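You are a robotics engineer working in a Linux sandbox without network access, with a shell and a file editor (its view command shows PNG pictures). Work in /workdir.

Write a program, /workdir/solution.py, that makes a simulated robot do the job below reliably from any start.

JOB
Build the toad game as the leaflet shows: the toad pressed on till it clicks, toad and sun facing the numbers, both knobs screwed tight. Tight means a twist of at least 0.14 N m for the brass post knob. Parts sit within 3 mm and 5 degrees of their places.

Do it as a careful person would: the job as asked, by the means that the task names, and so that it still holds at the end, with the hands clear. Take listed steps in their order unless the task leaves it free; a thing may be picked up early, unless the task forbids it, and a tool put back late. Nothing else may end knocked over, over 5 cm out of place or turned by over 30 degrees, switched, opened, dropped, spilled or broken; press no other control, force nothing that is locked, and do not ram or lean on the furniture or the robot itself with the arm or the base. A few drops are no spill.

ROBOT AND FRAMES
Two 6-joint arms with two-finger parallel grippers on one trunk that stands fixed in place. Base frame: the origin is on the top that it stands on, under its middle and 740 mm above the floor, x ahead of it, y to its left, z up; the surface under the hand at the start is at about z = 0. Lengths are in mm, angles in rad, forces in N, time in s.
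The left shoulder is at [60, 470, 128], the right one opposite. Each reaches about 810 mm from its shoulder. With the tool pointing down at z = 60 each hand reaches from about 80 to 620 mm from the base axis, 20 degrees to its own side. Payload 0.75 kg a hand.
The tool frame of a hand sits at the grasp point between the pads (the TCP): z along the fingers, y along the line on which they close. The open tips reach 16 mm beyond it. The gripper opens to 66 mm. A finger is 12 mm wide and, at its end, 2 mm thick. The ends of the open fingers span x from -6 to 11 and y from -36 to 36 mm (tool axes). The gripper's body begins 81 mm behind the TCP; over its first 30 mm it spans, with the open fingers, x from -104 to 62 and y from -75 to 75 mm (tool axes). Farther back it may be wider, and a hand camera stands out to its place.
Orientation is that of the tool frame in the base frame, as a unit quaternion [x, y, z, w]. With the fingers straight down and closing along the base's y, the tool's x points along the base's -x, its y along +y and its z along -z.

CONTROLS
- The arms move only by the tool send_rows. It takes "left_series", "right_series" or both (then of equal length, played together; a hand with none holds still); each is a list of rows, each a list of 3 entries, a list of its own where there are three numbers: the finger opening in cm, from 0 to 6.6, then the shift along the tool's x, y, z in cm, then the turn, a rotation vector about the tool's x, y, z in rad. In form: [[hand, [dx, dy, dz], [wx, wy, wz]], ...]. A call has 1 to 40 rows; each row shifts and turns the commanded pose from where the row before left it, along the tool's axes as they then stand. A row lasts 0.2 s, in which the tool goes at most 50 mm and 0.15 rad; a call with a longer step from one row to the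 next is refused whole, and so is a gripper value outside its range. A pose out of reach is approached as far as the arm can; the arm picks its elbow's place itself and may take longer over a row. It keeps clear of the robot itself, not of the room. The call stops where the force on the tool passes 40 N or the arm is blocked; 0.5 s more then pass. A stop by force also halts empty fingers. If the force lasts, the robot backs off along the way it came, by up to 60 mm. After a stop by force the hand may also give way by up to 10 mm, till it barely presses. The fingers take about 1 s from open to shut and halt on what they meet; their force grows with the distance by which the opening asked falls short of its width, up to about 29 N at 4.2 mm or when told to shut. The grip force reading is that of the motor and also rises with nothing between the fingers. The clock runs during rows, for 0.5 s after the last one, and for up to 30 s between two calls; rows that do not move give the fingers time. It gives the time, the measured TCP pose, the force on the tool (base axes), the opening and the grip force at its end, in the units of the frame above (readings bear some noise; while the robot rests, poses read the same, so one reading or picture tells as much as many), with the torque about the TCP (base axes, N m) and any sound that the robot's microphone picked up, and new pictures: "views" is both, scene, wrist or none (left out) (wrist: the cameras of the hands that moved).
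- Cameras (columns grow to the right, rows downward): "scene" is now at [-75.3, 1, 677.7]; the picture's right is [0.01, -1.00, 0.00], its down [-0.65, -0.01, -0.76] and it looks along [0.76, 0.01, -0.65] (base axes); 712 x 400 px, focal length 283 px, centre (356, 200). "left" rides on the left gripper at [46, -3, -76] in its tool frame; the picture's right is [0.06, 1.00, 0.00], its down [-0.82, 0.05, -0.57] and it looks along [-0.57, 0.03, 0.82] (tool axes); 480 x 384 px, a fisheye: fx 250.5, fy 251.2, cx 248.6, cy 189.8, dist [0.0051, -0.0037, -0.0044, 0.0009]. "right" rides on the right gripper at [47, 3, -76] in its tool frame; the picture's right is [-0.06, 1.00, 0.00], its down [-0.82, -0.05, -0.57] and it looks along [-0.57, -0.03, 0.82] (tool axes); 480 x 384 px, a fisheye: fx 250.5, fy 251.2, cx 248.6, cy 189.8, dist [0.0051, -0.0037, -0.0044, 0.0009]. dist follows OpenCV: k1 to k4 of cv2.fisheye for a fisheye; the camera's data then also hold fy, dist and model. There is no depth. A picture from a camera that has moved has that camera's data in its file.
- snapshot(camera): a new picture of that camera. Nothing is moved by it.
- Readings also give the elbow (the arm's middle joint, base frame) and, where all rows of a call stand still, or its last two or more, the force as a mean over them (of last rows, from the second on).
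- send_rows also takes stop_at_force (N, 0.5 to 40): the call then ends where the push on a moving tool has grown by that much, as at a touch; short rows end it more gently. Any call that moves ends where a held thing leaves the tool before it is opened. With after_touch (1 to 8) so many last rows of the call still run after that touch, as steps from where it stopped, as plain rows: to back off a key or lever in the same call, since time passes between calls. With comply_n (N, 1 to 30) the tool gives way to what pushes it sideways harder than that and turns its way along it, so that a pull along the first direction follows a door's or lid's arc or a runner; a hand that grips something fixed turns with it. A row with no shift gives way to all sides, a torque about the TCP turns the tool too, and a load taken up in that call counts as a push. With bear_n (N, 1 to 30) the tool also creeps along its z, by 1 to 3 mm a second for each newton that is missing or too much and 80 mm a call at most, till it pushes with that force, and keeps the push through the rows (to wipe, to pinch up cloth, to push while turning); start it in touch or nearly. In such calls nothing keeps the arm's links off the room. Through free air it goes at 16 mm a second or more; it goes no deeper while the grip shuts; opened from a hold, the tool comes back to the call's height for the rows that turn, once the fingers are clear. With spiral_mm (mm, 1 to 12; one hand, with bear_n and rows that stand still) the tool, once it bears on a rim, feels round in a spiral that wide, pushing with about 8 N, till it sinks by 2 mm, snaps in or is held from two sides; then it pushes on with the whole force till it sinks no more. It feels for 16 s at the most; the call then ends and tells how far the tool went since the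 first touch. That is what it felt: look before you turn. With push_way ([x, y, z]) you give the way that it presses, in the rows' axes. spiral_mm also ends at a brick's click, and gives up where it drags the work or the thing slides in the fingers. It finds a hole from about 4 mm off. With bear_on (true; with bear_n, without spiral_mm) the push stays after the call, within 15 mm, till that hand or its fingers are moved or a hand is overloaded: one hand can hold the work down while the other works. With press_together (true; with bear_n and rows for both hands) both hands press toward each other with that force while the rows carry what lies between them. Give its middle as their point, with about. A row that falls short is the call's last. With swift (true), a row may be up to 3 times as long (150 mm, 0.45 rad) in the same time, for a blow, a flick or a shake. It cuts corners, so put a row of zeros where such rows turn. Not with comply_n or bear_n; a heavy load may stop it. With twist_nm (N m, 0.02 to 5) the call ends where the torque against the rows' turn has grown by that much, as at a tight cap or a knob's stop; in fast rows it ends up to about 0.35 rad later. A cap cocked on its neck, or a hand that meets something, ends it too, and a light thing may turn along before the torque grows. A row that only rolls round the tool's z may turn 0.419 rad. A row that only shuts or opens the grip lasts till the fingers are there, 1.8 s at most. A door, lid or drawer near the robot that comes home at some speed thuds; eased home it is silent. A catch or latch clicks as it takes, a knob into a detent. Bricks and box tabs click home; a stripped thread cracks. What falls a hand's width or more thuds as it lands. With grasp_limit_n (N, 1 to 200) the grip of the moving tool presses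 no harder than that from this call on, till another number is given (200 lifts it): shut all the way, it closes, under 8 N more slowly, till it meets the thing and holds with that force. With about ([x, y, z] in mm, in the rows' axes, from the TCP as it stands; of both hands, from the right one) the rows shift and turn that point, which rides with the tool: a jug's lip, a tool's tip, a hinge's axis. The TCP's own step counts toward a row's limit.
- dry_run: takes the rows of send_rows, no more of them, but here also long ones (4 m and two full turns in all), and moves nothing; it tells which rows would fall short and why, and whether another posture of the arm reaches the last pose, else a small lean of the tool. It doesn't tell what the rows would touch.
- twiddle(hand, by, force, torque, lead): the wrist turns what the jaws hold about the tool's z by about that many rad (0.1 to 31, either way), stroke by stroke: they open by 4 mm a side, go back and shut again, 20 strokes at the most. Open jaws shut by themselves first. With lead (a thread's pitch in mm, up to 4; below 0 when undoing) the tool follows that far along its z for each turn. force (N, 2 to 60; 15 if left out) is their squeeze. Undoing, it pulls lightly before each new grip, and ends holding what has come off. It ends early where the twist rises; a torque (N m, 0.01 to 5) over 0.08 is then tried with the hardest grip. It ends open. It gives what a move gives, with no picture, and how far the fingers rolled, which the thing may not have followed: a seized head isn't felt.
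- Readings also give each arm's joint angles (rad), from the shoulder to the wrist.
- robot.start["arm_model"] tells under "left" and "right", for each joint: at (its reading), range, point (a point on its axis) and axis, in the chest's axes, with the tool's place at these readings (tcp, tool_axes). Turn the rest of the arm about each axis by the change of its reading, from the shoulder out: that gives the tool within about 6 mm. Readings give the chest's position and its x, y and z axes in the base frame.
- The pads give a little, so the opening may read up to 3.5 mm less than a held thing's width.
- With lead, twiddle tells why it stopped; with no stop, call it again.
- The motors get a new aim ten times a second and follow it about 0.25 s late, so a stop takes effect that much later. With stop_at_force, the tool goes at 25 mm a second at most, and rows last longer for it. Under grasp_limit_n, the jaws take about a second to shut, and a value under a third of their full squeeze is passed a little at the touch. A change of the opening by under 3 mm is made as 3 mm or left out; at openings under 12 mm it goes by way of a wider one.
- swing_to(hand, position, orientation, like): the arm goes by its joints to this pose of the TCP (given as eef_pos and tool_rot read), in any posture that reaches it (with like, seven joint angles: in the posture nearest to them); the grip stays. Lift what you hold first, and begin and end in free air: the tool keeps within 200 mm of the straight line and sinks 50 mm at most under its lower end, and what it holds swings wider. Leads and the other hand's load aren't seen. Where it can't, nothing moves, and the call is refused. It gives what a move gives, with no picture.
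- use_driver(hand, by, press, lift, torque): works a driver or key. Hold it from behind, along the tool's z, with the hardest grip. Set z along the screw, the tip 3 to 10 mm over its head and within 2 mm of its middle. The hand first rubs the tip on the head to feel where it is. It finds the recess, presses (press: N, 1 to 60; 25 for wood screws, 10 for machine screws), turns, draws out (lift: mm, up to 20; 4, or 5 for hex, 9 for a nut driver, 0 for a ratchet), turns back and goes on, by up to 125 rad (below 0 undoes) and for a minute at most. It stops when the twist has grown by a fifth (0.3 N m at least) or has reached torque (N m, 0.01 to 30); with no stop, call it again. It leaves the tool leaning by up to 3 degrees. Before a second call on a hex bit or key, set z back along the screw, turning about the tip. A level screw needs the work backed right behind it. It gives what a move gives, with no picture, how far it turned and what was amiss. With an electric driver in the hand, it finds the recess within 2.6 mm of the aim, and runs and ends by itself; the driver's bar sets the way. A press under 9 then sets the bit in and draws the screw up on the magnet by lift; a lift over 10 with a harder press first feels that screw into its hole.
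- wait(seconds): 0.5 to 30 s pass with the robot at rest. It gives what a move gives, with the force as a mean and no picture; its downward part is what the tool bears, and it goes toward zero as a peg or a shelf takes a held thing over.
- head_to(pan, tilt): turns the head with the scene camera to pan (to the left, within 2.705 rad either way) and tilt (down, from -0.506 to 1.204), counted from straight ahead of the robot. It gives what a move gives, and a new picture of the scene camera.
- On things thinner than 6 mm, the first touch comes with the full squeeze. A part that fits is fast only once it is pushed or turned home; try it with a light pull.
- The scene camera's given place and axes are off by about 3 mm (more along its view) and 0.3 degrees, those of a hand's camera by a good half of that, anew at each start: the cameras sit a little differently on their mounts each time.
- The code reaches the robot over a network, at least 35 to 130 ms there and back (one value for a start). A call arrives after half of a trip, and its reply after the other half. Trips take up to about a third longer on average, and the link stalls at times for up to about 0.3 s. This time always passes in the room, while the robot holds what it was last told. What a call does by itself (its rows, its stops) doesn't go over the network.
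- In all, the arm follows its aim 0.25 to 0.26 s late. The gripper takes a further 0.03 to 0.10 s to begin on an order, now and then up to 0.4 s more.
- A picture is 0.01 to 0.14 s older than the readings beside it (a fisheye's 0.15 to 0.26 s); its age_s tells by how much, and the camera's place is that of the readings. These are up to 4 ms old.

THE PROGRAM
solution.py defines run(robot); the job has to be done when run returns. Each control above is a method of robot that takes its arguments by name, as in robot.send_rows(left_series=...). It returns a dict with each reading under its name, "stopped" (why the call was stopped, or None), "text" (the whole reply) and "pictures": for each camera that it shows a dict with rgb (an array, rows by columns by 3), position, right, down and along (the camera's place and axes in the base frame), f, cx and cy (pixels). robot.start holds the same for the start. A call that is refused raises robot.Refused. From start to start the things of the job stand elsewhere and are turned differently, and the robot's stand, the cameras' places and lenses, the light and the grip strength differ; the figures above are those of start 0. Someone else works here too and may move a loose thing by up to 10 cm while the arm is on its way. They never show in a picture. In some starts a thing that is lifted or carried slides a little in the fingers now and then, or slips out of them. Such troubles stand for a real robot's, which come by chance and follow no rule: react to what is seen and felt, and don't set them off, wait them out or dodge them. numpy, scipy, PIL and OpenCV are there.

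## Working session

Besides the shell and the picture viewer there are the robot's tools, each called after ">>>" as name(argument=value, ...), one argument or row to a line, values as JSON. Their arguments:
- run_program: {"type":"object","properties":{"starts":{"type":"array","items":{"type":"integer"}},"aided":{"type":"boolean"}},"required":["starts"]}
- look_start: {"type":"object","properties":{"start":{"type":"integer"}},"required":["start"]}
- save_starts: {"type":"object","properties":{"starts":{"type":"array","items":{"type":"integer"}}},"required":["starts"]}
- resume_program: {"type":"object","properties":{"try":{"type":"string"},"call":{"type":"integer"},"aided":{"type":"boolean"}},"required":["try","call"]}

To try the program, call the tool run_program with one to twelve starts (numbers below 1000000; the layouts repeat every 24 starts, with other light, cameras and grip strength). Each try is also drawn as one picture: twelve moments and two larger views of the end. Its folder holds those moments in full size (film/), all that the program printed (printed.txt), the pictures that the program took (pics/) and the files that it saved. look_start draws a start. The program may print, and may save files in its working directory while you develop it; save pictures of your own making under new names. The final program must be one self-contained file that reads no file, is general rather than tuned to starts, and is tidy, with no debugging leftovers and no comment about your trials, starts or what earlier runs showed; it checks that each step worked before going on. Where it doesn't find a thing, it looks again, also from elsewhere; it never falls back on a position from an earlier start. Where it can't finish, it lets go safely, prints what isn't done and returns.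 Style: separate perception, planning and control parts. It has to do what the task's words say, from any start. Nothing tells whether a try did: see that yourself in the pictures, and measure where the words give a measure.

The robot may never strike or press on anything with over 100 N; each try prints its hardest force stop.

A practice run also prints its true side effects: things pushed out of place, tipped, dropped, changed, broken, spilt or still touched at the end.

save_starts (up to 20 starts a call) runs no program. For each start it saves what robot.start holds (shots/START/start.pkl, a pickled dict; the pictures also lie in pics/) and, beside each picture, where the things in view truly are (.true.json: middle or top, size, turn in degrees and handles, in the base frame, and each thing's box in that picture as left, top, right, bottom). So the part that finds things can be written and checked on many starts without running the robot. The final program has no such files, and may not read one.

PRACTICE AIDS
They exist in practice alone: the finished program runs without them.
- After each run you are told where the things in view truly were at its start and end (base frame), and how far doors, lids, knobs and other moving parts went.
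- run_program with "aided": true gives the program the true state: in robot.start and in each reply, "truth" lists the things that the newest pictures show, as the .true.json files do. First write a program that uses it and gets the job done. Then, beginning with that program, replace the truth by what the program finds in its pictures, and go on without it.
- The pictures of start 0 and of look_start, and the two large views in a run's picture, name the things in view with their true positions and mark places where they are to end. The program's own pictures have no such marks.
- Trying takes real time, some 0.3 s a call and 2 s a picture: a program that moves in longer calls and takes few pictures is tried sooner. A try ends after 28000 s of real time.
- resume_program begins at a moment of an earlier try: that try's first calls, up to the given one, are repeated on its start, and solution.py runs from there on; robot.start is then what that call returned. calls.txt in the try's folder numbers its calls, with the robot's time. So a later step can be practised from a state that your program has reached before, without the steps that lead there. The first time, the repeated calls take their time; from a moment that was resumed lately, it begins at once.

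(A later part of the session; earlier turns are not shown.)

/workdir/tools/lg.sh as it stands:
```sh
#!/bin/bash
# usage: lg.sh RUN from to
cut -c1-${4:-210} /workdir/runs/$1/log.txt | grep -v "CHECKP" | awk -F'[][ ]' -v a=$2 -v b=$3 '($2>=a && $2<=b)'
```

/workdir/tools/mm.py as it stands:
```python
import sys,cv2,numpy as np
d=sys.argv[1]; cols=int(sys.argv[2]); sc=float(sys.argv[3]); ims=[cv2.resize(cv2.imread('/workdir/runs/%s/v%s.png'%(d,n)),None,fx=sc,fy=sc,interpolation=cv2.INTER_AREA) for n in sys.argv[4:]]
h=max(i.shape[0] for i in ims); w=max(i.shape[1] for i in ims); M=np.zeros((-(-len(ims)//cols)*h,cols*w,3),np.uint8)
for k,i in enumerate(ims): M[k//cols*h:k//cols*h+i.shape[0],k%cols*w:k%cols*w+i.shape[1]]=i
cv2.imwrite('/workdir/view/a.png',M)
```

```bash
cd /workdir; cat src/h_station.py
```

```text
# =============================================================================
# CONTROL: the arms and cameras
# =============================================================================
class Arm:
    """One arm: its readings, what is believed of its true pose, and what it holds.

    The true pose follows from the read joint angles, their constant errors, and a drift that holds
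    near the posture in which it was last seen. Postures are true joint angles.
    """
    # In rad: for each 100 mm of the hand's lever about a joint, and the least friction.
    SAG, DRAG, FRICTION = 1e-3 * np.array([(0, 4.1, 2.0, 9.0, 4.0, 0), (0, 2.6, 2.0, 0, 0, 0), (2.6, 4.0, 3.0, 2.0, 2.2, 2.5)])
    DRIFT_MM, DRIFT_DEG, DRIFT_REACH, DRIFT_SHARED = 2.0, 0.5, 350.0, 45.0

    def __init__(self, side, start):
        self.side = side
        self.linkage = Linkage(np.add(start["chest position"], start["arm_model"][side]["point"][1]))
        self.errors = [Link(np.eye(4)) for _ in JOINT_AXES]
        self.picture, self.commanded, self.adrift = Picture(start["pictures"][side]), self.reported(start), True
        self.nominal_mount = inv(self.commanded) @ self.picture.reported
        self.mount, self.drift = Link(self.nominal_mount), Link(np.eye(4))
        self.bias, self.ways = np.zeros(6), np.zeros(6)
        self.read, self.drift_origin, self.anchor = np.zeros(6), np.zeros(6), (np.zeros(6), np.eye(4))
        self.asked, self.load, self.tare, self._blinds = OPEN, None, np.eye(4), {}
        self.note(start)
        self.sight_fingers()

    def sight_fingers(self):
        """Finds the camera's true place on the hand from the fingers' edges in its picture."""
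        fingers = Item(Shape(finger_solids(self.opening), 1.5), [])
        matches = fit([(View(self.picture, [self.mount], [fingers]), fingers)], {self.mount: (2.5, 0.2)}, (11, 8, 5.6, *COARSE_FIT))
        self.mount.set(self.mount.T if support(matches) > 0.55 else self.nominal_mount)

    def reported(self, reply):
        return pose(Rotation.from_quat(reply[self.side + "_tool_rot"]).as_matrix(), reply[self.side + "_eef_pos"])

    def note(self, reply):
        self.opening, self.force = reply[self.side + "_grip_width"], np.array(reply[self.side + "_force"])
        self.reading = self.reported(reply)
        self.twist = -self.reading[:3, 2] @ reply[self.side + "_ft_torque"]
        self.note_pose(self.reading @ self.tare)

    def note_picture(self, picture):
        """The camera's place is given more finely than the tool's, so later readings are counted from it."""
        self.tare = inv(self.reading) @ picture.reported @ inv(self.nominal_mount)
        self.note_pose(self.reading @ self.tare)

    def note_pose(self, T):
        read = self.linkage.joints(T, limited=False)
        if joint_distance(read, self.read) < 0.15:
            return
        drift, self.read = self.drift_at(read + self.offsets), read
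        if joint_distance(self.posture, self.drift_origin) > self.DRIFT_SHARED:
            self.drift, self.drift_origin = Link(drift), self.posture
        joints = [Link(length @ turn(axis, angle)) for length, axis, angle in zip(self.linkage.lengths, JOINT_AXES, self.linkage.signs * read)]
        self.chain = [*itertools.chain(*zip(joints, self.errors)), Link(shift(z=HAND)), self.drift]

    @property
    def offsets(self):
        return self.linkage.signs * [rotvec(link.T) @ axis for link, axis in zip(self.errors, JOINT_AXES)]

    @property
    def posture(self):
        return self.read + self.offsets

    @property
    def T(self):
        return chain_pose(self.chain)

    def _kept(self, posture):
        return math.exp(-(joint_distance(posture, self.anchor[0]) / self.DRIFT_REACH) ** 2)

    def drift_at(self, posture):
        if self.drift.covariance.any():
            self.anchor = (self.posture, self.drift.T)
        return blend(np.eye(4), self.anchor[1], self._kept(posture))

    @property
    def free(self):
        doubt = math.sqrt(1 - 0.85 * self._kept(self.posture) ** 2) if not self.drift.covariance.any() else 1.0
        return {self.drift: (self.DRIFT_MM * doubt, self.DRIFT_DEG * doubt)}

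    def posture_for(self, T):
        """The posture that brings the tool truly to a pose."""
        rough = self.linkage.joints(T, limited=False)
        return self.linkage.joints(T @ inv(self.drift_at(rough)), limited=False)

    def miss(self, T):
        """How far the pads are from where a pose of the tool has them; or the foot of a load, whose height counts less."""
        if self.load is None:
            return max(norm(apply(self.T, PAD) - apply(T, PAD)), 60 * gap_between(self.T, T)[1])
        marks = apply(self.load.in_hand, self.load.shape.marks)
        return np.abs((apply(self.T, marks) - apply(T, marks)) * (1, 1, 0.35)).max()

    def figure(self, without=()):
        opening = max(self.opening, self.asked)
        if self.load is None or self.load in without:
            return Figure(self.linkage, opening)
        return Figure(self.linkage, opening, self.load.shape, self.load.in_hand)

    def items(self):
        hand = hand_shape(2 * round(self.opening / 2))
        return [Item(UPPER_ARM_SHAPE, self.chain[:4]), Item(FOREARM_SHAPE, self.chain[:6]), Item(hand, self.chain)]

    def blind(self):
        """Where the fingers stand in the picture of the hand's camera."""
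        key = round(self.opening)
        if key not in self._blinds:
            fingers = Item(Shape(finger_solids(key), 8.0), [])
            depth = View(self.picture, [self.mount]).depth_map([fingers], step=2)
            self._blinds[key] = cv2.dilate(np.isfinite(depth).astype(np.uint8), np.ones((9, 9), np.uint8))
        return self._blinds[key]

    def lags(self, postures):
        """How far gravity draws each joint beyond its command, and how far friction holds it back."""
        frames = self.linkage.frames(postures)
        hand = frames[5][..., :3, 3] + 70 * frames[5][..., :3, 2]
        levers = self.linkage.signs * np.stack([np.sum(np.cross(EZ, hand - T[..., :3, 3]) * (T[..., :3, :3] @ axis), axis=-1)
                                                for T, axis in zip(frames, JOINT_AXES)], axis=-1) / 100
        return self.SAG * levers + self.bias, np.maximum(self.DRAG * np.abs(levers), self.FRICTION)

    @property
    def slack(self):
        """The joint angles to command so that the arm stays where it is without strain."""
        return self.read - self.lags(self.read)[0]

    def commands(self, postures):
        """The poses to command so that the joints, which lag by their friction, pass through these postures."""
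        lag = self.read - self.linkage.joints(self.commanded, limited=False)
        rest, self.ways, course = self.read, np.zeros(6), []
        for goal, sag, friction in zip(postures - self.offsets, *self.lags(postures)):
            moving = np.abs(goal - rest) * JOINT_WEIGHT > 0.15
            self.ways = np.where(moving, np.sign(goal - rest), self.ways)
            lag = np.where(moving, sag - self.ways * friction, lag)
            rest = np.where(moving, goal, rest)
            course.append(rest - lag)
        return self.linkage.tool(np.array(course))

    def learn(self, goal):
        """Corrects the joints' lags by how far a free move has missed its goal."""
        self.bias = self.bias + 0.25 * np.clip(self.posture - goal, -0.012, 0.012) * np.abs(self.ways)

    def unlearn(self):
        """Keeps only so much of that correction as holds in any posture."""
        self.bias = np.clip(self.bias, -0.006, 0.006)


def eased(effort):
    """The shares of a move that are done after each row, for a move that would take so many rows at full pace."""
    count = max(1, math.floor(effort))
    while True:
        k = np.arange(count)
        speeds = np.minimum(1, np.minimum(k + 1, count - k) / 3)
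        if speeds.sum() >= effort:
            return np.cumsum(speeds) / speeds.sum()
        count += 1


class Station:
    """The robot: it plays motions and takes views."""
    MM_PER_RAD, CALM_S, BLOCKED_MM = 290.0, 0.5, 4.0

    def __init__(self, robot, scene):
        self.robot, self.scene = robot, scene
        self.arms = [Arm(side, robot.start) for side in ("left", "right")]
        self.head, self.whites, self.swaying, self.sounds = Link(np.eye(4)), {}, False, ""

    def order(self, control, **arguments):
        """Calls a control of the robot and notes its readings."""
        try:
            reply = getattr(self.robot, control)(**arguments)
        except self.robot.Refused as refusal:
            raise Trouble(f"the robot refused {control}: {refusal}") from None
        self.swaying = True
        self.sounds += "".join(line for line in reply["text"].splitlines() if line.startswith("heard"))
        for arm in self.arms:
            arm.note(reply)
        return reply

    def check_loads(self):
        """Notices when the fingers have lost what they held."""
        for arm in self.arms:
            thing = arm.load
            if thing is not None and thing.held and thing.carrier.arm is arm and arm.opening < 0.4 * thing.carrier.width:
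                self.scene.forget(thing)
                arm.load = None
                raise Trouble(f"the {thing.kind} slipped out of the {arm.side} hand")

    def look(self, arm=None):
        """A view through a hand's camera, or through the scene camera."""
        camera = "scene" if arm is None else arm.side
        if self.swaying or any(other.load for other in self.arms):
            self.order("wait", seconds=self.CALM_S)
            self.swaying = False
            self.check_loads()
        picture = Picture(self.robot.snapshot(camera=camera)["pictures"][camera])
        if arm is not None:
            arm.note_picture(picture)
        items = [thing.as_now() for thing in self.scene.things]
        items += [item for other in self.arms if other is not arm for item in other.items()]
        if arm is None:
            view = View(picture, [Link(picture.reported), Link(self.head.T)], items)
            view.free = {view.chain[1]: (1.0, 0.1)}
        else:
            view = View(picture, arm.chain + [arm.mount], items, arm.blind(), arm.free)
            if not arm.drift.covariance.any():
                self.scene.align(view, arm.drift)
        picture.white = self.whites.get(camera, picture.white)
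        self.scene.balance(view)
        self.whites[camera] = picture.white
        return view

    def play(self, courses, **options):
        """Commands the arms through poses, one a row if they are near enough; returns why they stopped short, if they did."""
        def steps(arm, poses):
            return np.round([step_between(A, B) for A, B in zip([arm.commanded, *poses], poses)], 9)

        def rows_needed(step):
            return int(max(norm(step[:3]) / 49, norm(step[3:]) / (0.147 if step[:5].any() else 0.415))) + 1

        counts = np.max([[rows_needed(step) for step in steps(arm, course)] for arm, course in courses.items()], axis=0)
        series = {arm: steps(arm, [blend(A, B, (k + 1) / count) for A, B, count in zip([arm.commanded, *course], course, counts)
                                   for k in range(count)]) for arm, course in courses.items()}
        for first in range(0, counts.sum(), 40):
            rows = {arm.side + "_series": [[arm.asked / 10, (step[:3] / 10).tolist(), step[3:].tolist()] for step in rows[first:first + 40]]
                    for arm, rows in series.items()}
            reply = self.order("send_rows", **rows, **options)
            if reply["stopped"]:
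                break
        for arm, course in courses.items():
            arm.commanded, arm.adrift = (arm.reported(reply), True) if reply["stopped"] else (course[-1], arm.adrift)
        self.check_loads()
        return reply["stopped"]

    def roll(self, arm, angle, pace, **options):
        """Turns a hand about its own axis, at a pace in rad a row; returns why it stopped short, if it did."""
        angles = np.linspace(0, angle, math.ceil(abs(angle) / pace) + 1)[1:]
        return self.play({arm: arm.commanded @ turn(EZ, angles)}, **options)

    def swing(self, arm, T):
        """Commands an arm by its joints to a near pose, which it follows more exactly than a row."""
        like = np.insert(arm.linkage.joints(T, limited=False), 2, 0)
        reply = self.order("swing_to", hand=arm.side, position=T[:3, 3].tolist(), like=like.tolist(),
                           orientation=Rotation.from_matrix(T[:3, :3]).as_quat().tolist())
        arm.commanded, arm.adrift = (arm.reported(reply), True) if reply["stopped"] else (T, False)
        return reply["stopped"]

    def creep(self, courses):
        """Like play, but one pose after the other by the joints, as far as the robot allows that."""
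        for arm, course in courses.items():
            for T in course:
                try:
                    stopped = self.swing(arm, T)
                except Trouble:
                    stopped = self.play({arm: [T]})
                self.check_loads()
                if stopped:
                    return stopped
        return None

    def recentre(self, arm):
        """Makes the commanded pose known again, at one in which the arm stays without strain."""
        arm.adrift = False
        self.swing(arm, arm.linkage.tool(arm.slack))

    def follow(self, paths, pace=32.0, free=True, exact=False):
        """Moves the arms along closely spaced postures, at a pace in mm a row; returns why they stopped short."""
        efforts = []
        for arm, path in paths.items():
            tools = arm.linkage.tool(path)
            angles = Rotation.from_matrix((inv(tools[:-1]) @ tools[1:])[:, :3, :3]).magnitude()
            efforts += [np.linalg.norm(np.diff(tools[:, :3, 3], axis=0), axis=1), angles * self.MM_PER_RAD]
        marks = np.r_[0, np.cumsum(np.max(efforts, axis=0) + 1e-6)] / pace
        times = eased(marks[-1]) * marks[-1]
        courses = {arm: arm.commands(np.array([np.interp(times, marks, joint) for joint in path.T]).T) for arm, path in paths.items()}
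        stopped = self.creep(courses) if exact else self.play(courses)
        for arm, path in paths.items() if free and not stopped else ():
            arm.learn(path[-1])
        return stopped

    def line(self, arm, T):
        """Postures along which the tool goes straight from where it is to a pose."""
        distance, angle = gap_between(arm.T, T)
        start, goal = arm.linkage.tool(arm.posture), arm.linkage.tool(arm.posture_for(T))
        shares = np.linspace(0, 1, 2 + int(max(distance, angle * self.MM_PER_RAD) / 5))
        return arm.linkage.joints(np.array([blend(start, goal, share) for share in shares]), limited=False)

    def settle(self, arm, T, tolerance, tries):
        """Brings the tool straight to a pose, and corrects till it is there; returns by how much it misses."""
        for _ in range(tries):
            if arm.miss(T) < tolerance:
                break
            if self.follow({arm: self.line(arm, T)}, pace=16.0, exact=gap_between(arm.T, T)[0] < 7):
                raise Trouble(f"the {arm.side} hand met something")
        if arm.miss(T) > self.BLOCKED_MM:
            arm.unlearn()
        return arm.miss(T)

    def relax(self, arm):
        """Takes the strain off a hand that presses on something, without moving it."""
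        if arm.adrift:
            self.recentre(arm)
        else:
            self.play({arm: [arm.linkage.tool(arm.slack)]})

    def bear(self, arm, force, rows=10, **options):
        """Pushes straight down with a force."""
        self.play({arm: [arm.commanded] * rows}, bear_n=force, push_way=(-arm.T[2, :3]).tolist(), **options)
        arm.adrift = True

    def set_fingers(self, arms, opening):
        for arm in arms:
            arm.asked = opening
        self.play({arm: [arm.commanded] for arm in arms})
```

```bash
cd /workdir; grep -n "Trouble\|CHECKP" runs/057_start237/log.txt | cut -c1-160 | head -80; cat runs/057_start237/printed.txt | tail -40 | cut -c1-200
```

```text
2:[0 0 0] CHECKPOINT
27:[46 147 249] CHECKPOINT
42:[112 256 408] CHECKPOINT
78:[201 352 554] CHECKPOINT
113:[302 462 729] CHECKPOINT
146:[391 565 907] CHECKPOINT
174:[456 683 1080] CHECKPOINT
178:[462 694 1092] PRINT Trouble: the toad lies otherwise than planned.
208:[535 784 1230] CHECKPOINT
300:[868 1123 1929] PRINT Trouble: the wheel does not go in.
418:[1414 1715 3325] PRINT Trouble: the wheel does not go in.
521:[1792 2063 4094] PRINT Trouble: the wheel does not go in.
638:[2338 2660 5337] PRINT Trouble: the wheel does not go in.
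767:[2876 3206 6596] PRINT Trouble: the wheel does not go in.
770:[2881 3221 6620] PRINT Trouble: the left arm finds no free path.
773:[2881 3221 6620] CHECKPOINT
[462] Trouble: the toad lies otherwise than planned.
[868] Trouble: the wheel does not go in.
[1414] Trouble: the wheel does not go in.
[1792] Trouble: the wheel does not go in.
[2338] Trouble: the wheel does not go in.
[2876] Trouble: the wheel does not go in.
[2881] Trouble: the left arm finds no free path.
[2881] Stopped there were too many troubles with one step
[2889] open {'wheel': 1, 'bridge': 2, 'sun board': 1, 'side board': 2, 'knob': 2} calls 2889 t 3245 real 6645
```

```bash
cd /workdir; tools/lg.sh 057_start237 535 870 220 | head -100; ls runs/057_start237 | head -30
```

```text
[535 784 1230] ===== build_in wheel
[537 785 1232] table [('cabinet', 0.9), ('deck tray', 0.94), ('leaflet', 0.71), ('board tray', 0.92)]
[537 785 1238] ROUTE wheel right hand over 16.9 pad[28  0 13] lean0 w4 (387.6 -83.9 191.4 | -31.1 22.3 -126.1) pad[ 0  0 11] lean90 w22
[541 802 1251] sight wheel True [0.81 0.97] (458.1 -453.3 -0.0 | 0.0 -0.0 2.5) 
[542 804 1252] settle miss right 2.7 [0.3 2.1 1.7] [0.1 0.2 2.6] q [ 0.04  0.38  1.68  0.01  1.08 -0.01] dq [ 4. -0. -6.  3.  8.  1.] bias [-0. -3.  4. -4. -2.  1.]
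[544 805 1254] sight wheel True [0.81 0.97] (458.1 -453.2 -0.0 | 0.0 0.0 2.8) 
[549 810 1258] fingers 0 [3.3]
[552 813 1262] sight wheel True [0.92 0.98] (459.0 -453.6 24.1 | 0.9 -1.3 2.5) 
[552 813 1269] ROUTE wheel right hand over 11.3 pad[29  0 13] lean2 w3 (387.6 -83.9 191.4 | -31.1 22.3 -126.1) pad[ 0  0 11] lean90 w22
[557 832 1291] sight wheel True [0.92 0.9 ] (390.3 -82.0 194.9 | -32.0 23.3 -126.5) 
[560 835 1295] sight wheel True [0.86 0.91] (390.3 -81.9 195.3 | -32.4 23.5 -126.4) 
[562 837 1298] REFUSED swing_to it found no way there; nothing moved
[564 839 1300] fingers 0 [20.4]
[567 842 1310] ROUTE wheel left fit 14.5 pad[ 1  0 11] lean90 w20 (463.0 12.5 83.6 | -90.1 -0.0 -91.0) None
[571 854 1327] sight wheel True [0.9  0.94] (497.3 12.1 82.6 | -89.6 0.2 -91.1) 
[578 865 1347] in hand (-0.32 1.85 0.26 | -0.66 -0.01 -1.15)
[578 865 1349] sight wheel True [0.79 0.92] (497.8 12.5 83.4 | -89.5 -0.4 -90.9) 
[578 865 1349] observed 3 x -0.3..-0.3 y 0.2..0.5 z 33.8..33.9 (0.41 0.25 -0.93 | 0.47 -0.78 0.66) [0.9  0.94]
[584 875 1365] settle miss left 7.5 [7.  4.7 1.8] [10.8 -4.5  8.4] q [0.67 0.84 0.78 0.43 1.2  2.14] dq [-12.   0.  -6.  -4.  -3.   2.] bias [-6. -4.  1.  1. -6. -3.]
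[588 877 1372] watch x -4.8..-4.8 y -1.9..-1.8 z 28.7..29.4 | x -4.5..-4.5 y -3.0..-2.3 z 30.6..31.1 [0.8  0.93]
[595 885 1385] settle miss left 1.9 [-1.7 -0.9 -1.5] [ 11.  -10.4   0.7] q [0.68 0.83 0.83 0.46 1.18 2.12] dq [ 1.  2.  1.  5.  2. -2.] bias [-4. -2.  1.  1. -3. -4.]
[599 888 1393] watch x 0.9..0.9 y 1.4..1.5 z 20.1..20.3 | x 0.8..0.8 y 0.7..0.9 z 19.9..20.1 [0.82 0.92]
[600 888 1396] slow swing 2.2
[604 893 1403] lowered (-1.81 -5.39 -1.55 | 0.77 0.14 -0.15) [ 15.9 -12.9  -0.1]
[608 896 1409] watch x -2.4..-2.4 y -0.4..-0.3 z 17.3..17.7 | x -2.7..-2.7 y -1.2..-1.2 z 17.4..18.1 [0.85 0.9 ]
[615 902 1424] watch x -0.0..-0.0 y -0.2..-0.1 z 22.3..22.3 | x 0.2..0.2 y -1.1..-1.0 z 23.1..23.1 [0.85 0.92]
[616 902 1427] slow swing 1.7
[620 906 1435] watch x -0.2..-0.2 y -0.1..0.1 z 22.0..22.1 | x 0.2..0.2 y -0.0..0.1 z 22.1..22.1 [0.86 0.92]
[621 906 1439] slow swing 2.0
[625 911 1448] lowered (-1.71 -5.23 -2.17 | 0.68 0.18 -0.06) [ 14.7 -10.1   1.3]
[629 914 1456] watch x -2.6..-2.6 y -1.0..-0.9 z 17.2..17.5 | x -2.7..-2.7 y -1.0..-1.0 z 17.6..17.9 [0.88 0.92]
[636 920 1471] settle miss left 0.9 [-0.4 -0.9  0.2] [11.8 -9.8  1.3] q [0.67 0.84 0.81 0.46 1.19 2.13] dq [ 2. -1.  1. -0. -3.  1.] bias [ 1. -6.  6.  5. -8. -3.]
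[640 923 1478] watch x 0.9..0.9 y 0.7..0.7 z 21.7..21.7 | x 0.8..0.8 y 0.1..0.2 z 21.0..21.0 [0.88 0.92]
[641 923 1481] slow swing 1.9
[645 928 1489] lowered (-1.41 -5.18 -3.08 | 0.90 0.40 -0.32) [ 14.3 -11.4   1.6]
[649 931 1496] watch x -2.8..-2.8 y -1.1..-0.8 z 17.0..17.6 | x -2.7..-2.7 y -1.0..-0.9 z 17.5..18.0 [0.89 0.91]
[656 938 1512] settle miss left 1.2 [0.1 1.1 0.2] [ 6.3 -5.7  0.1] q [0.67 0.84 0.81 0.47 1.2  2.12] dq [-2.  1. -3.  1.  7. -1.] bias [ 4. -2.  6.  4. -1. -3.]
[660 940 1518] watch x -1.2..-1.2 y -1.1..-1.0 z 22.0..22.1 | x -1.3..-1.3 y -2.1..-1.9 z 20.6..20.6 [0.85 0.93]
[661 940 1521] slow swing 1.8
[670 949 1540] watch x -0.4..-0.4 y -1.0..-0.9 z 22.3..22.7 | x -0.8..-0.8 y -1.0..-1.0 z 21.5..21.6 [0.82 0.92]
[671 949 1543] slow swing 2.1
[675 954 1552] lowered (-2.29 -3.86 -1.36 | 0.42 -0.04 -0.45) [13.3 -8.5  0.5]
[679 956 1559] watch x -2.7..-2.7 y -0.8..-0.8 z 15.7..16.2 | x -2.8..-2.8 y -1.2..-1.0 z 17.3..17.8 [0.88 0.91]
[688 964 1575] watch x 0.6..0.6 y -0.0..0.1 z 21.8..22.0 | x 1.1..1.1 y -0.5..-0.4 z 21.9..22.0 [0.83 0.92]
[689 964 1577] slow swing 1.8
[693 969 1585] lowered (-1.86 -5.89 -2.78 | 0.79 0.21 -0.18) [14.6 -9.8  1. ]
[697 972 1592] watch x -2.1..-2.1 y -1.0..-0.9 z 17.8..18.3 | x -2.4..-2.4 y -1.2..-1.1 z 17.6..18.1 [0.89 0.91]
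[704 978 1606] watch x -0.5..-0.5 y -1.1..-0.9 z 22.0..22.1 | x -0.7..-0.7 y -1.4..-1.1 z 21.8..21.9 [0.86 0.92]
[708 981 1613] watch x -0.7..-0.7 y -1.4..-1.1 z 21.8..21.9 | x -1.2..-1.2 y -2.1..-1.7 z 21.5..21.7 [0.81 0.91]
[709 981 1615] slow swing 2.0
[713 986 1623] watch x -1.3..-1.3 y -1.7..-1.5 z 21.9..22.1 | x -1.1..-1.1 y -1.3..-1.2 z 21.9..22.1 [0.86 0.93]
[717 990 1633] watch x -1.1..-1.1 y -1.3..-1.2 z 21.9..22.1 | x -0.9..-0.9 y -1.2..-1.0 z 22.1..22.3 [0.86 0.93]
[718 990 1638] slow swing 2.8
[722 996 1646] lowered (-1.37 -5.24 -2.31 | 0.90 0.31 0.00) [ 15.9 -12.4   0. ]
[726 998 1653] watch x -3.3..-3.2 y -1.7..-1.5 z 17.2..17.6 | x -2.8..-2.8 y -1.7..-1.6 z 17.3..17.6 [0.86 0.92]
[733 1005 1667] settle miss left 0.9 [-0.5 -0.9  1.9] [-0.7 -0.1  6. ] q [0.67 0.83 0.83 0.48 1.18 2.11] dq [ 1. -1. -4.  3.  3.  0.] bias [ 1. -5.  1.  7. -2. -4.]
[737 1008 1673] watch x 0.9..0.9 y -0.2..-0.0 z 21.5..21.6 | x 0.8..0.8 y -0.1..0.0 z 21.6..21.7 [0.88 0.92]
[738 1008 1677] slow swing 1.9
[743 1014 1686] settle miss left 1.1 [-0.1 -1.1  1.1] [ 8.3 -8.8  1.6] q [0.67 0.83 0.84 0.48 1.17 2.11] dq [ 1. -1. -2.  1. -2.  4.] bias [ 3. -7.  1.  8. -7.  1.]
[747 1016 1693] watch x 1.1..1.1 y 0.6..0.7 z 21.9..22.0 | x 1.1..1.1 y 0.1..0.1 z 21.4..21.6 [0.88 0.91]
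[748 1016 1697] slow swing 2.2
[753 1022 1705] settle miss left 1.6 [-0.7 -1.6  1.3] [-5.8  1.3  1.9] q [0.67 0.83 0.83 0.48 1.18 2.11] dq [  3.   4. -12.  -3.   8.   5.] bias [ 6. -7. -2. 12. -7.  3.]
[757 1025 1712] watch x 1.6..1.6 y 0.5..0.6 z 21.2..21.4 | x 1.7..1.7 y 0.7..0.7 z 21.1..21.3 [0.87 0.92]
[758 1025 1717] slow swing 2.4
[763 1031 1727] settle miss left 2.0 [-1.9 -1.3  1.3] [ 2.3 -5.7  0.3] q [0.67 0.83 0.84 0.48 1.17 2.1 ] dq [ 3. -0. -4.  1.  6. -0.] bias [ 11. -11.  -1.  11.  -6.   2.]
[767 1034 1734] watch x 1.3..1.3 y 0.5..0.5 z 20.0..20.2 | x 1.0..1.0 y -0.0..0.1 z 19.7..19.9 [0.79 0.91]
[768 1034 1739] slow swing 2.6
[772 1040 1747] lowered (-0.02 -5.64 -3.31 | 0.92 0.48 -0.02) [ 14.7 -13.2   3.7]
[776 1042 1753] watch x -1.7..-1.7 y -1.2..-0.8 z 17.6..18.0 | x -2.4..-2.4 y -1.4..-1.0 z 17.7..18.3 [0.88 0.91]
[787 1052 1776] watch x 0.4..0.4 y -0.1..-0.1 z 21.2..21.3 | x -0.4..-0.4 y -1.6..-1.6 z 21.5..21.8 [0.53 0.86]
[788 1052 1779] slow swing 1.8
[792 1057 1786] lowered (-2.09 -5.25 -1.77 | 1.08 0.42 -0.07) [ 13.8 -13.8   1.2]
[796 1059 1793] watch x -2.7..-2.7 y -2.3..-2.0 z 17.1..17.6 | x -2.9..-2.9 y -2.3..-2.1 z 17.4..17.7 [0.87 0.92]
[803 1066 1806] settle miss left 3.2 [ 3.   0.1 -0.2] [ 5.5 -5.9  5.5] q [0.66 0.84 0.82 0.5  1.17 2.1 ] dq [ -3.   7. -11.   1.  -1.   1.] bias [18. -3. -0.  9. -1.  4.]
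[807 1069 1813] watch x 1.7..1.7 y -0.3..-0.1 z 25.0..25.2 | x 1.5..1.5 y -0.5..-0.2 z 24.5..24.8 [0.88 0.93]
[808 1069 1816] slow swing 1.9
[813 1075 1824] lowered (-3.10 -5.87 -4.38 | 0.86 0.47 -0.04) [11.1 -9.4  0.7]
[817 1077 1831] watch x -3.1..-3.1 y -2.6..-2.2 z 17.8..18.2 | x -2.9..-2.9 y -2.4..-2.3 z 17.5..17.9 [0.88 0.92]
[824 1084 1843] settle miss left 1.5 [ 1.4 -0.3  3.1] [-2.4 -2.1  5.2] q [0.65 0.82 0.86 0.51 1.15 2.08] dq [-2. -2. -4.  3. -1.  2.] bias [ 15.  -8.  -3.  14. -11.   7.]
[828 1086 1850] watch x -1.5..-1.5 y -2.9..-2.6 z 23.3..23.5 | x -1.5..-1.5 y -3.0..-2.7 z 23.2..23.4 [0.88 0.93]
[829 1086 1853] slow swing 1.9
[834 1092 1860] settle miss left 1.3 [-0.4  0.4  3.8] [-7.5  3.1  8.2] q [0.66 0.81 0.87 0.5  1.16 2.08] dq [ 1. -6. -1. -3.  5. -0.] bias [ 14. -13.  -9.  16.  -8.  10.]
[838 1095 1867] watch x -2.2..-2.2 y -3.4..-3.4 z 21.5..21.7 | x -2.3..-2.3 y -3.4..-3.3 z 21.9..22.0 [0.87 0.93]
[839 1095 1870] slow swing 2.1
[844 1101 1877] settle miss left 0.9 [ 0.3 -0.8  2.4] [ 3.3 -5.1 15. ] q [0.66 0.82 0.86 0.51 1.16 2.09] dq [ 0. -1. -5.  2.  1.  8.] bias [ 14. -20.  -9.  17.  -7.  14.]
[848 1104 1883] watch x -1.0..-1.0 y -2.1..-1.9 z 22.2..22.5 | x -1.0..-1.0 y -2.4..-2.0 z 22.4..22.7 [0.87 0.93]
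[849 1104 1887] slow swing 2.4
[854 1110 1895] settle miss left 1.1 [ 0.7 -1.1  2.7] [ 13.3 -15.8   6.6] q [0.66 0.81 0.87 0.5  1.14 2.08] dq [ 2. -5.  1. -4. -8.  1.] bias [ 14. -23. -12.  23. -11.  13.]
[858 1113 1903] watch x -0.7..-0.7 y -2.4..-2.3 z 22.8..22.8 | x -0.7..-0.7 y -2.3..-2.2 z 22.3..22.5 [0.87 0.93]
[859 1113 1909] slow swing 2.7
[863 1119 1917] lowered (0.73 -5.31 -2.67 | 1.11 0.25 0.34) [ 15.6 -15.3   7.9]
[867 1121 1925] watch x -2.6..-2.6 y -2.3..-2.1 z 17.3..17.6 | x -2.7..-2.7 y -2.0..-1.7 z 17.7..18.1 [0.88 0.91]
[868 1123 1929] PRINT Trouble: the wheel does not go in.
c0.pkl
c112.pkl
c201.pkl
c2881.pkl
c302.pkl
c391.pkl
c456.pkl
c46.pkl
c535.pkl
calls.txt
film
film.png
log.txt
pics
printed.txt
solution.py
v003.pkl
v003.png
v007.pkl
v007.png
v010.pkl
v010.png
v014.pkl
v014.png
v018.pkl
v018.png
v021.pkl
v021.png
v025.pkl
v025.png
```

```bash
cd /workdir; ls runs/057_start237/v5[6-9]*.png runs/057_start237/v6[0-3]*.png; python3 tools/mm.py 057_start237 2 1.6 598 599 607 608
```

```text
runs/057_start237/v560.png
runs/057_start237/v571.png
runs/057_start237/v575.png
runs/057_start237/v578.png
runs/057_start237/v586.png
runs/057_start237/v588.png
runs/057_start237/v597.png
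runs/057_start237/v599.png
runs/057_start237/v606.png
runs/057_start237/v608.png
runs/057_start237/v613.png
runs/057_start237/v615.png
runs/057_start237/v618.png
runs/057_start237/v620.png
runs/057_start237/v627.png
runs/057_start237/v629.png
runs/057_start237/v638.png[ WARN:0@0.010] global loadsave.cpp:275 findDecoder imread_('/workdir/runs/057_start237/v598.png'): can't open/read file: check file path/integrity
Traceback (most recent call last):
  File "/workdir/tools/mm.py", line 2, in <module>
    d=sys.argv[1]; cols=int(sys.argv[2]); sc=float(sys.argv[3]); ims=[cv2.resize(cv2.imread('/workdir/runs/%s/v%s.png'%(d,n)),None,fx=sc,fy=sc,interpolation=cv2.INTER_AREA) for n in sys.argv[4:]]
                                                                      ~~~~~~~~~~^^^^^^^^^^^^^^^^^^^^^^^^^^^^^^^^^^^^^^^^^^^^^^^^^^^^^^^^^^^^^^^^^^^^^^^^^^^^^^^^^^^^^^^^^^^^
cv2.error: OpenCV(4.12.0) /io/opencv/modules/imgproc/src/resize.cpp:4208: error: (-215:Assertion failed) !ssize.empty() in function 'resize'
```

```bash
cd /workdir; python3 tools/mm.py 057_start237 2 1.5 597 599 606 608
```

```text
(no output)
```

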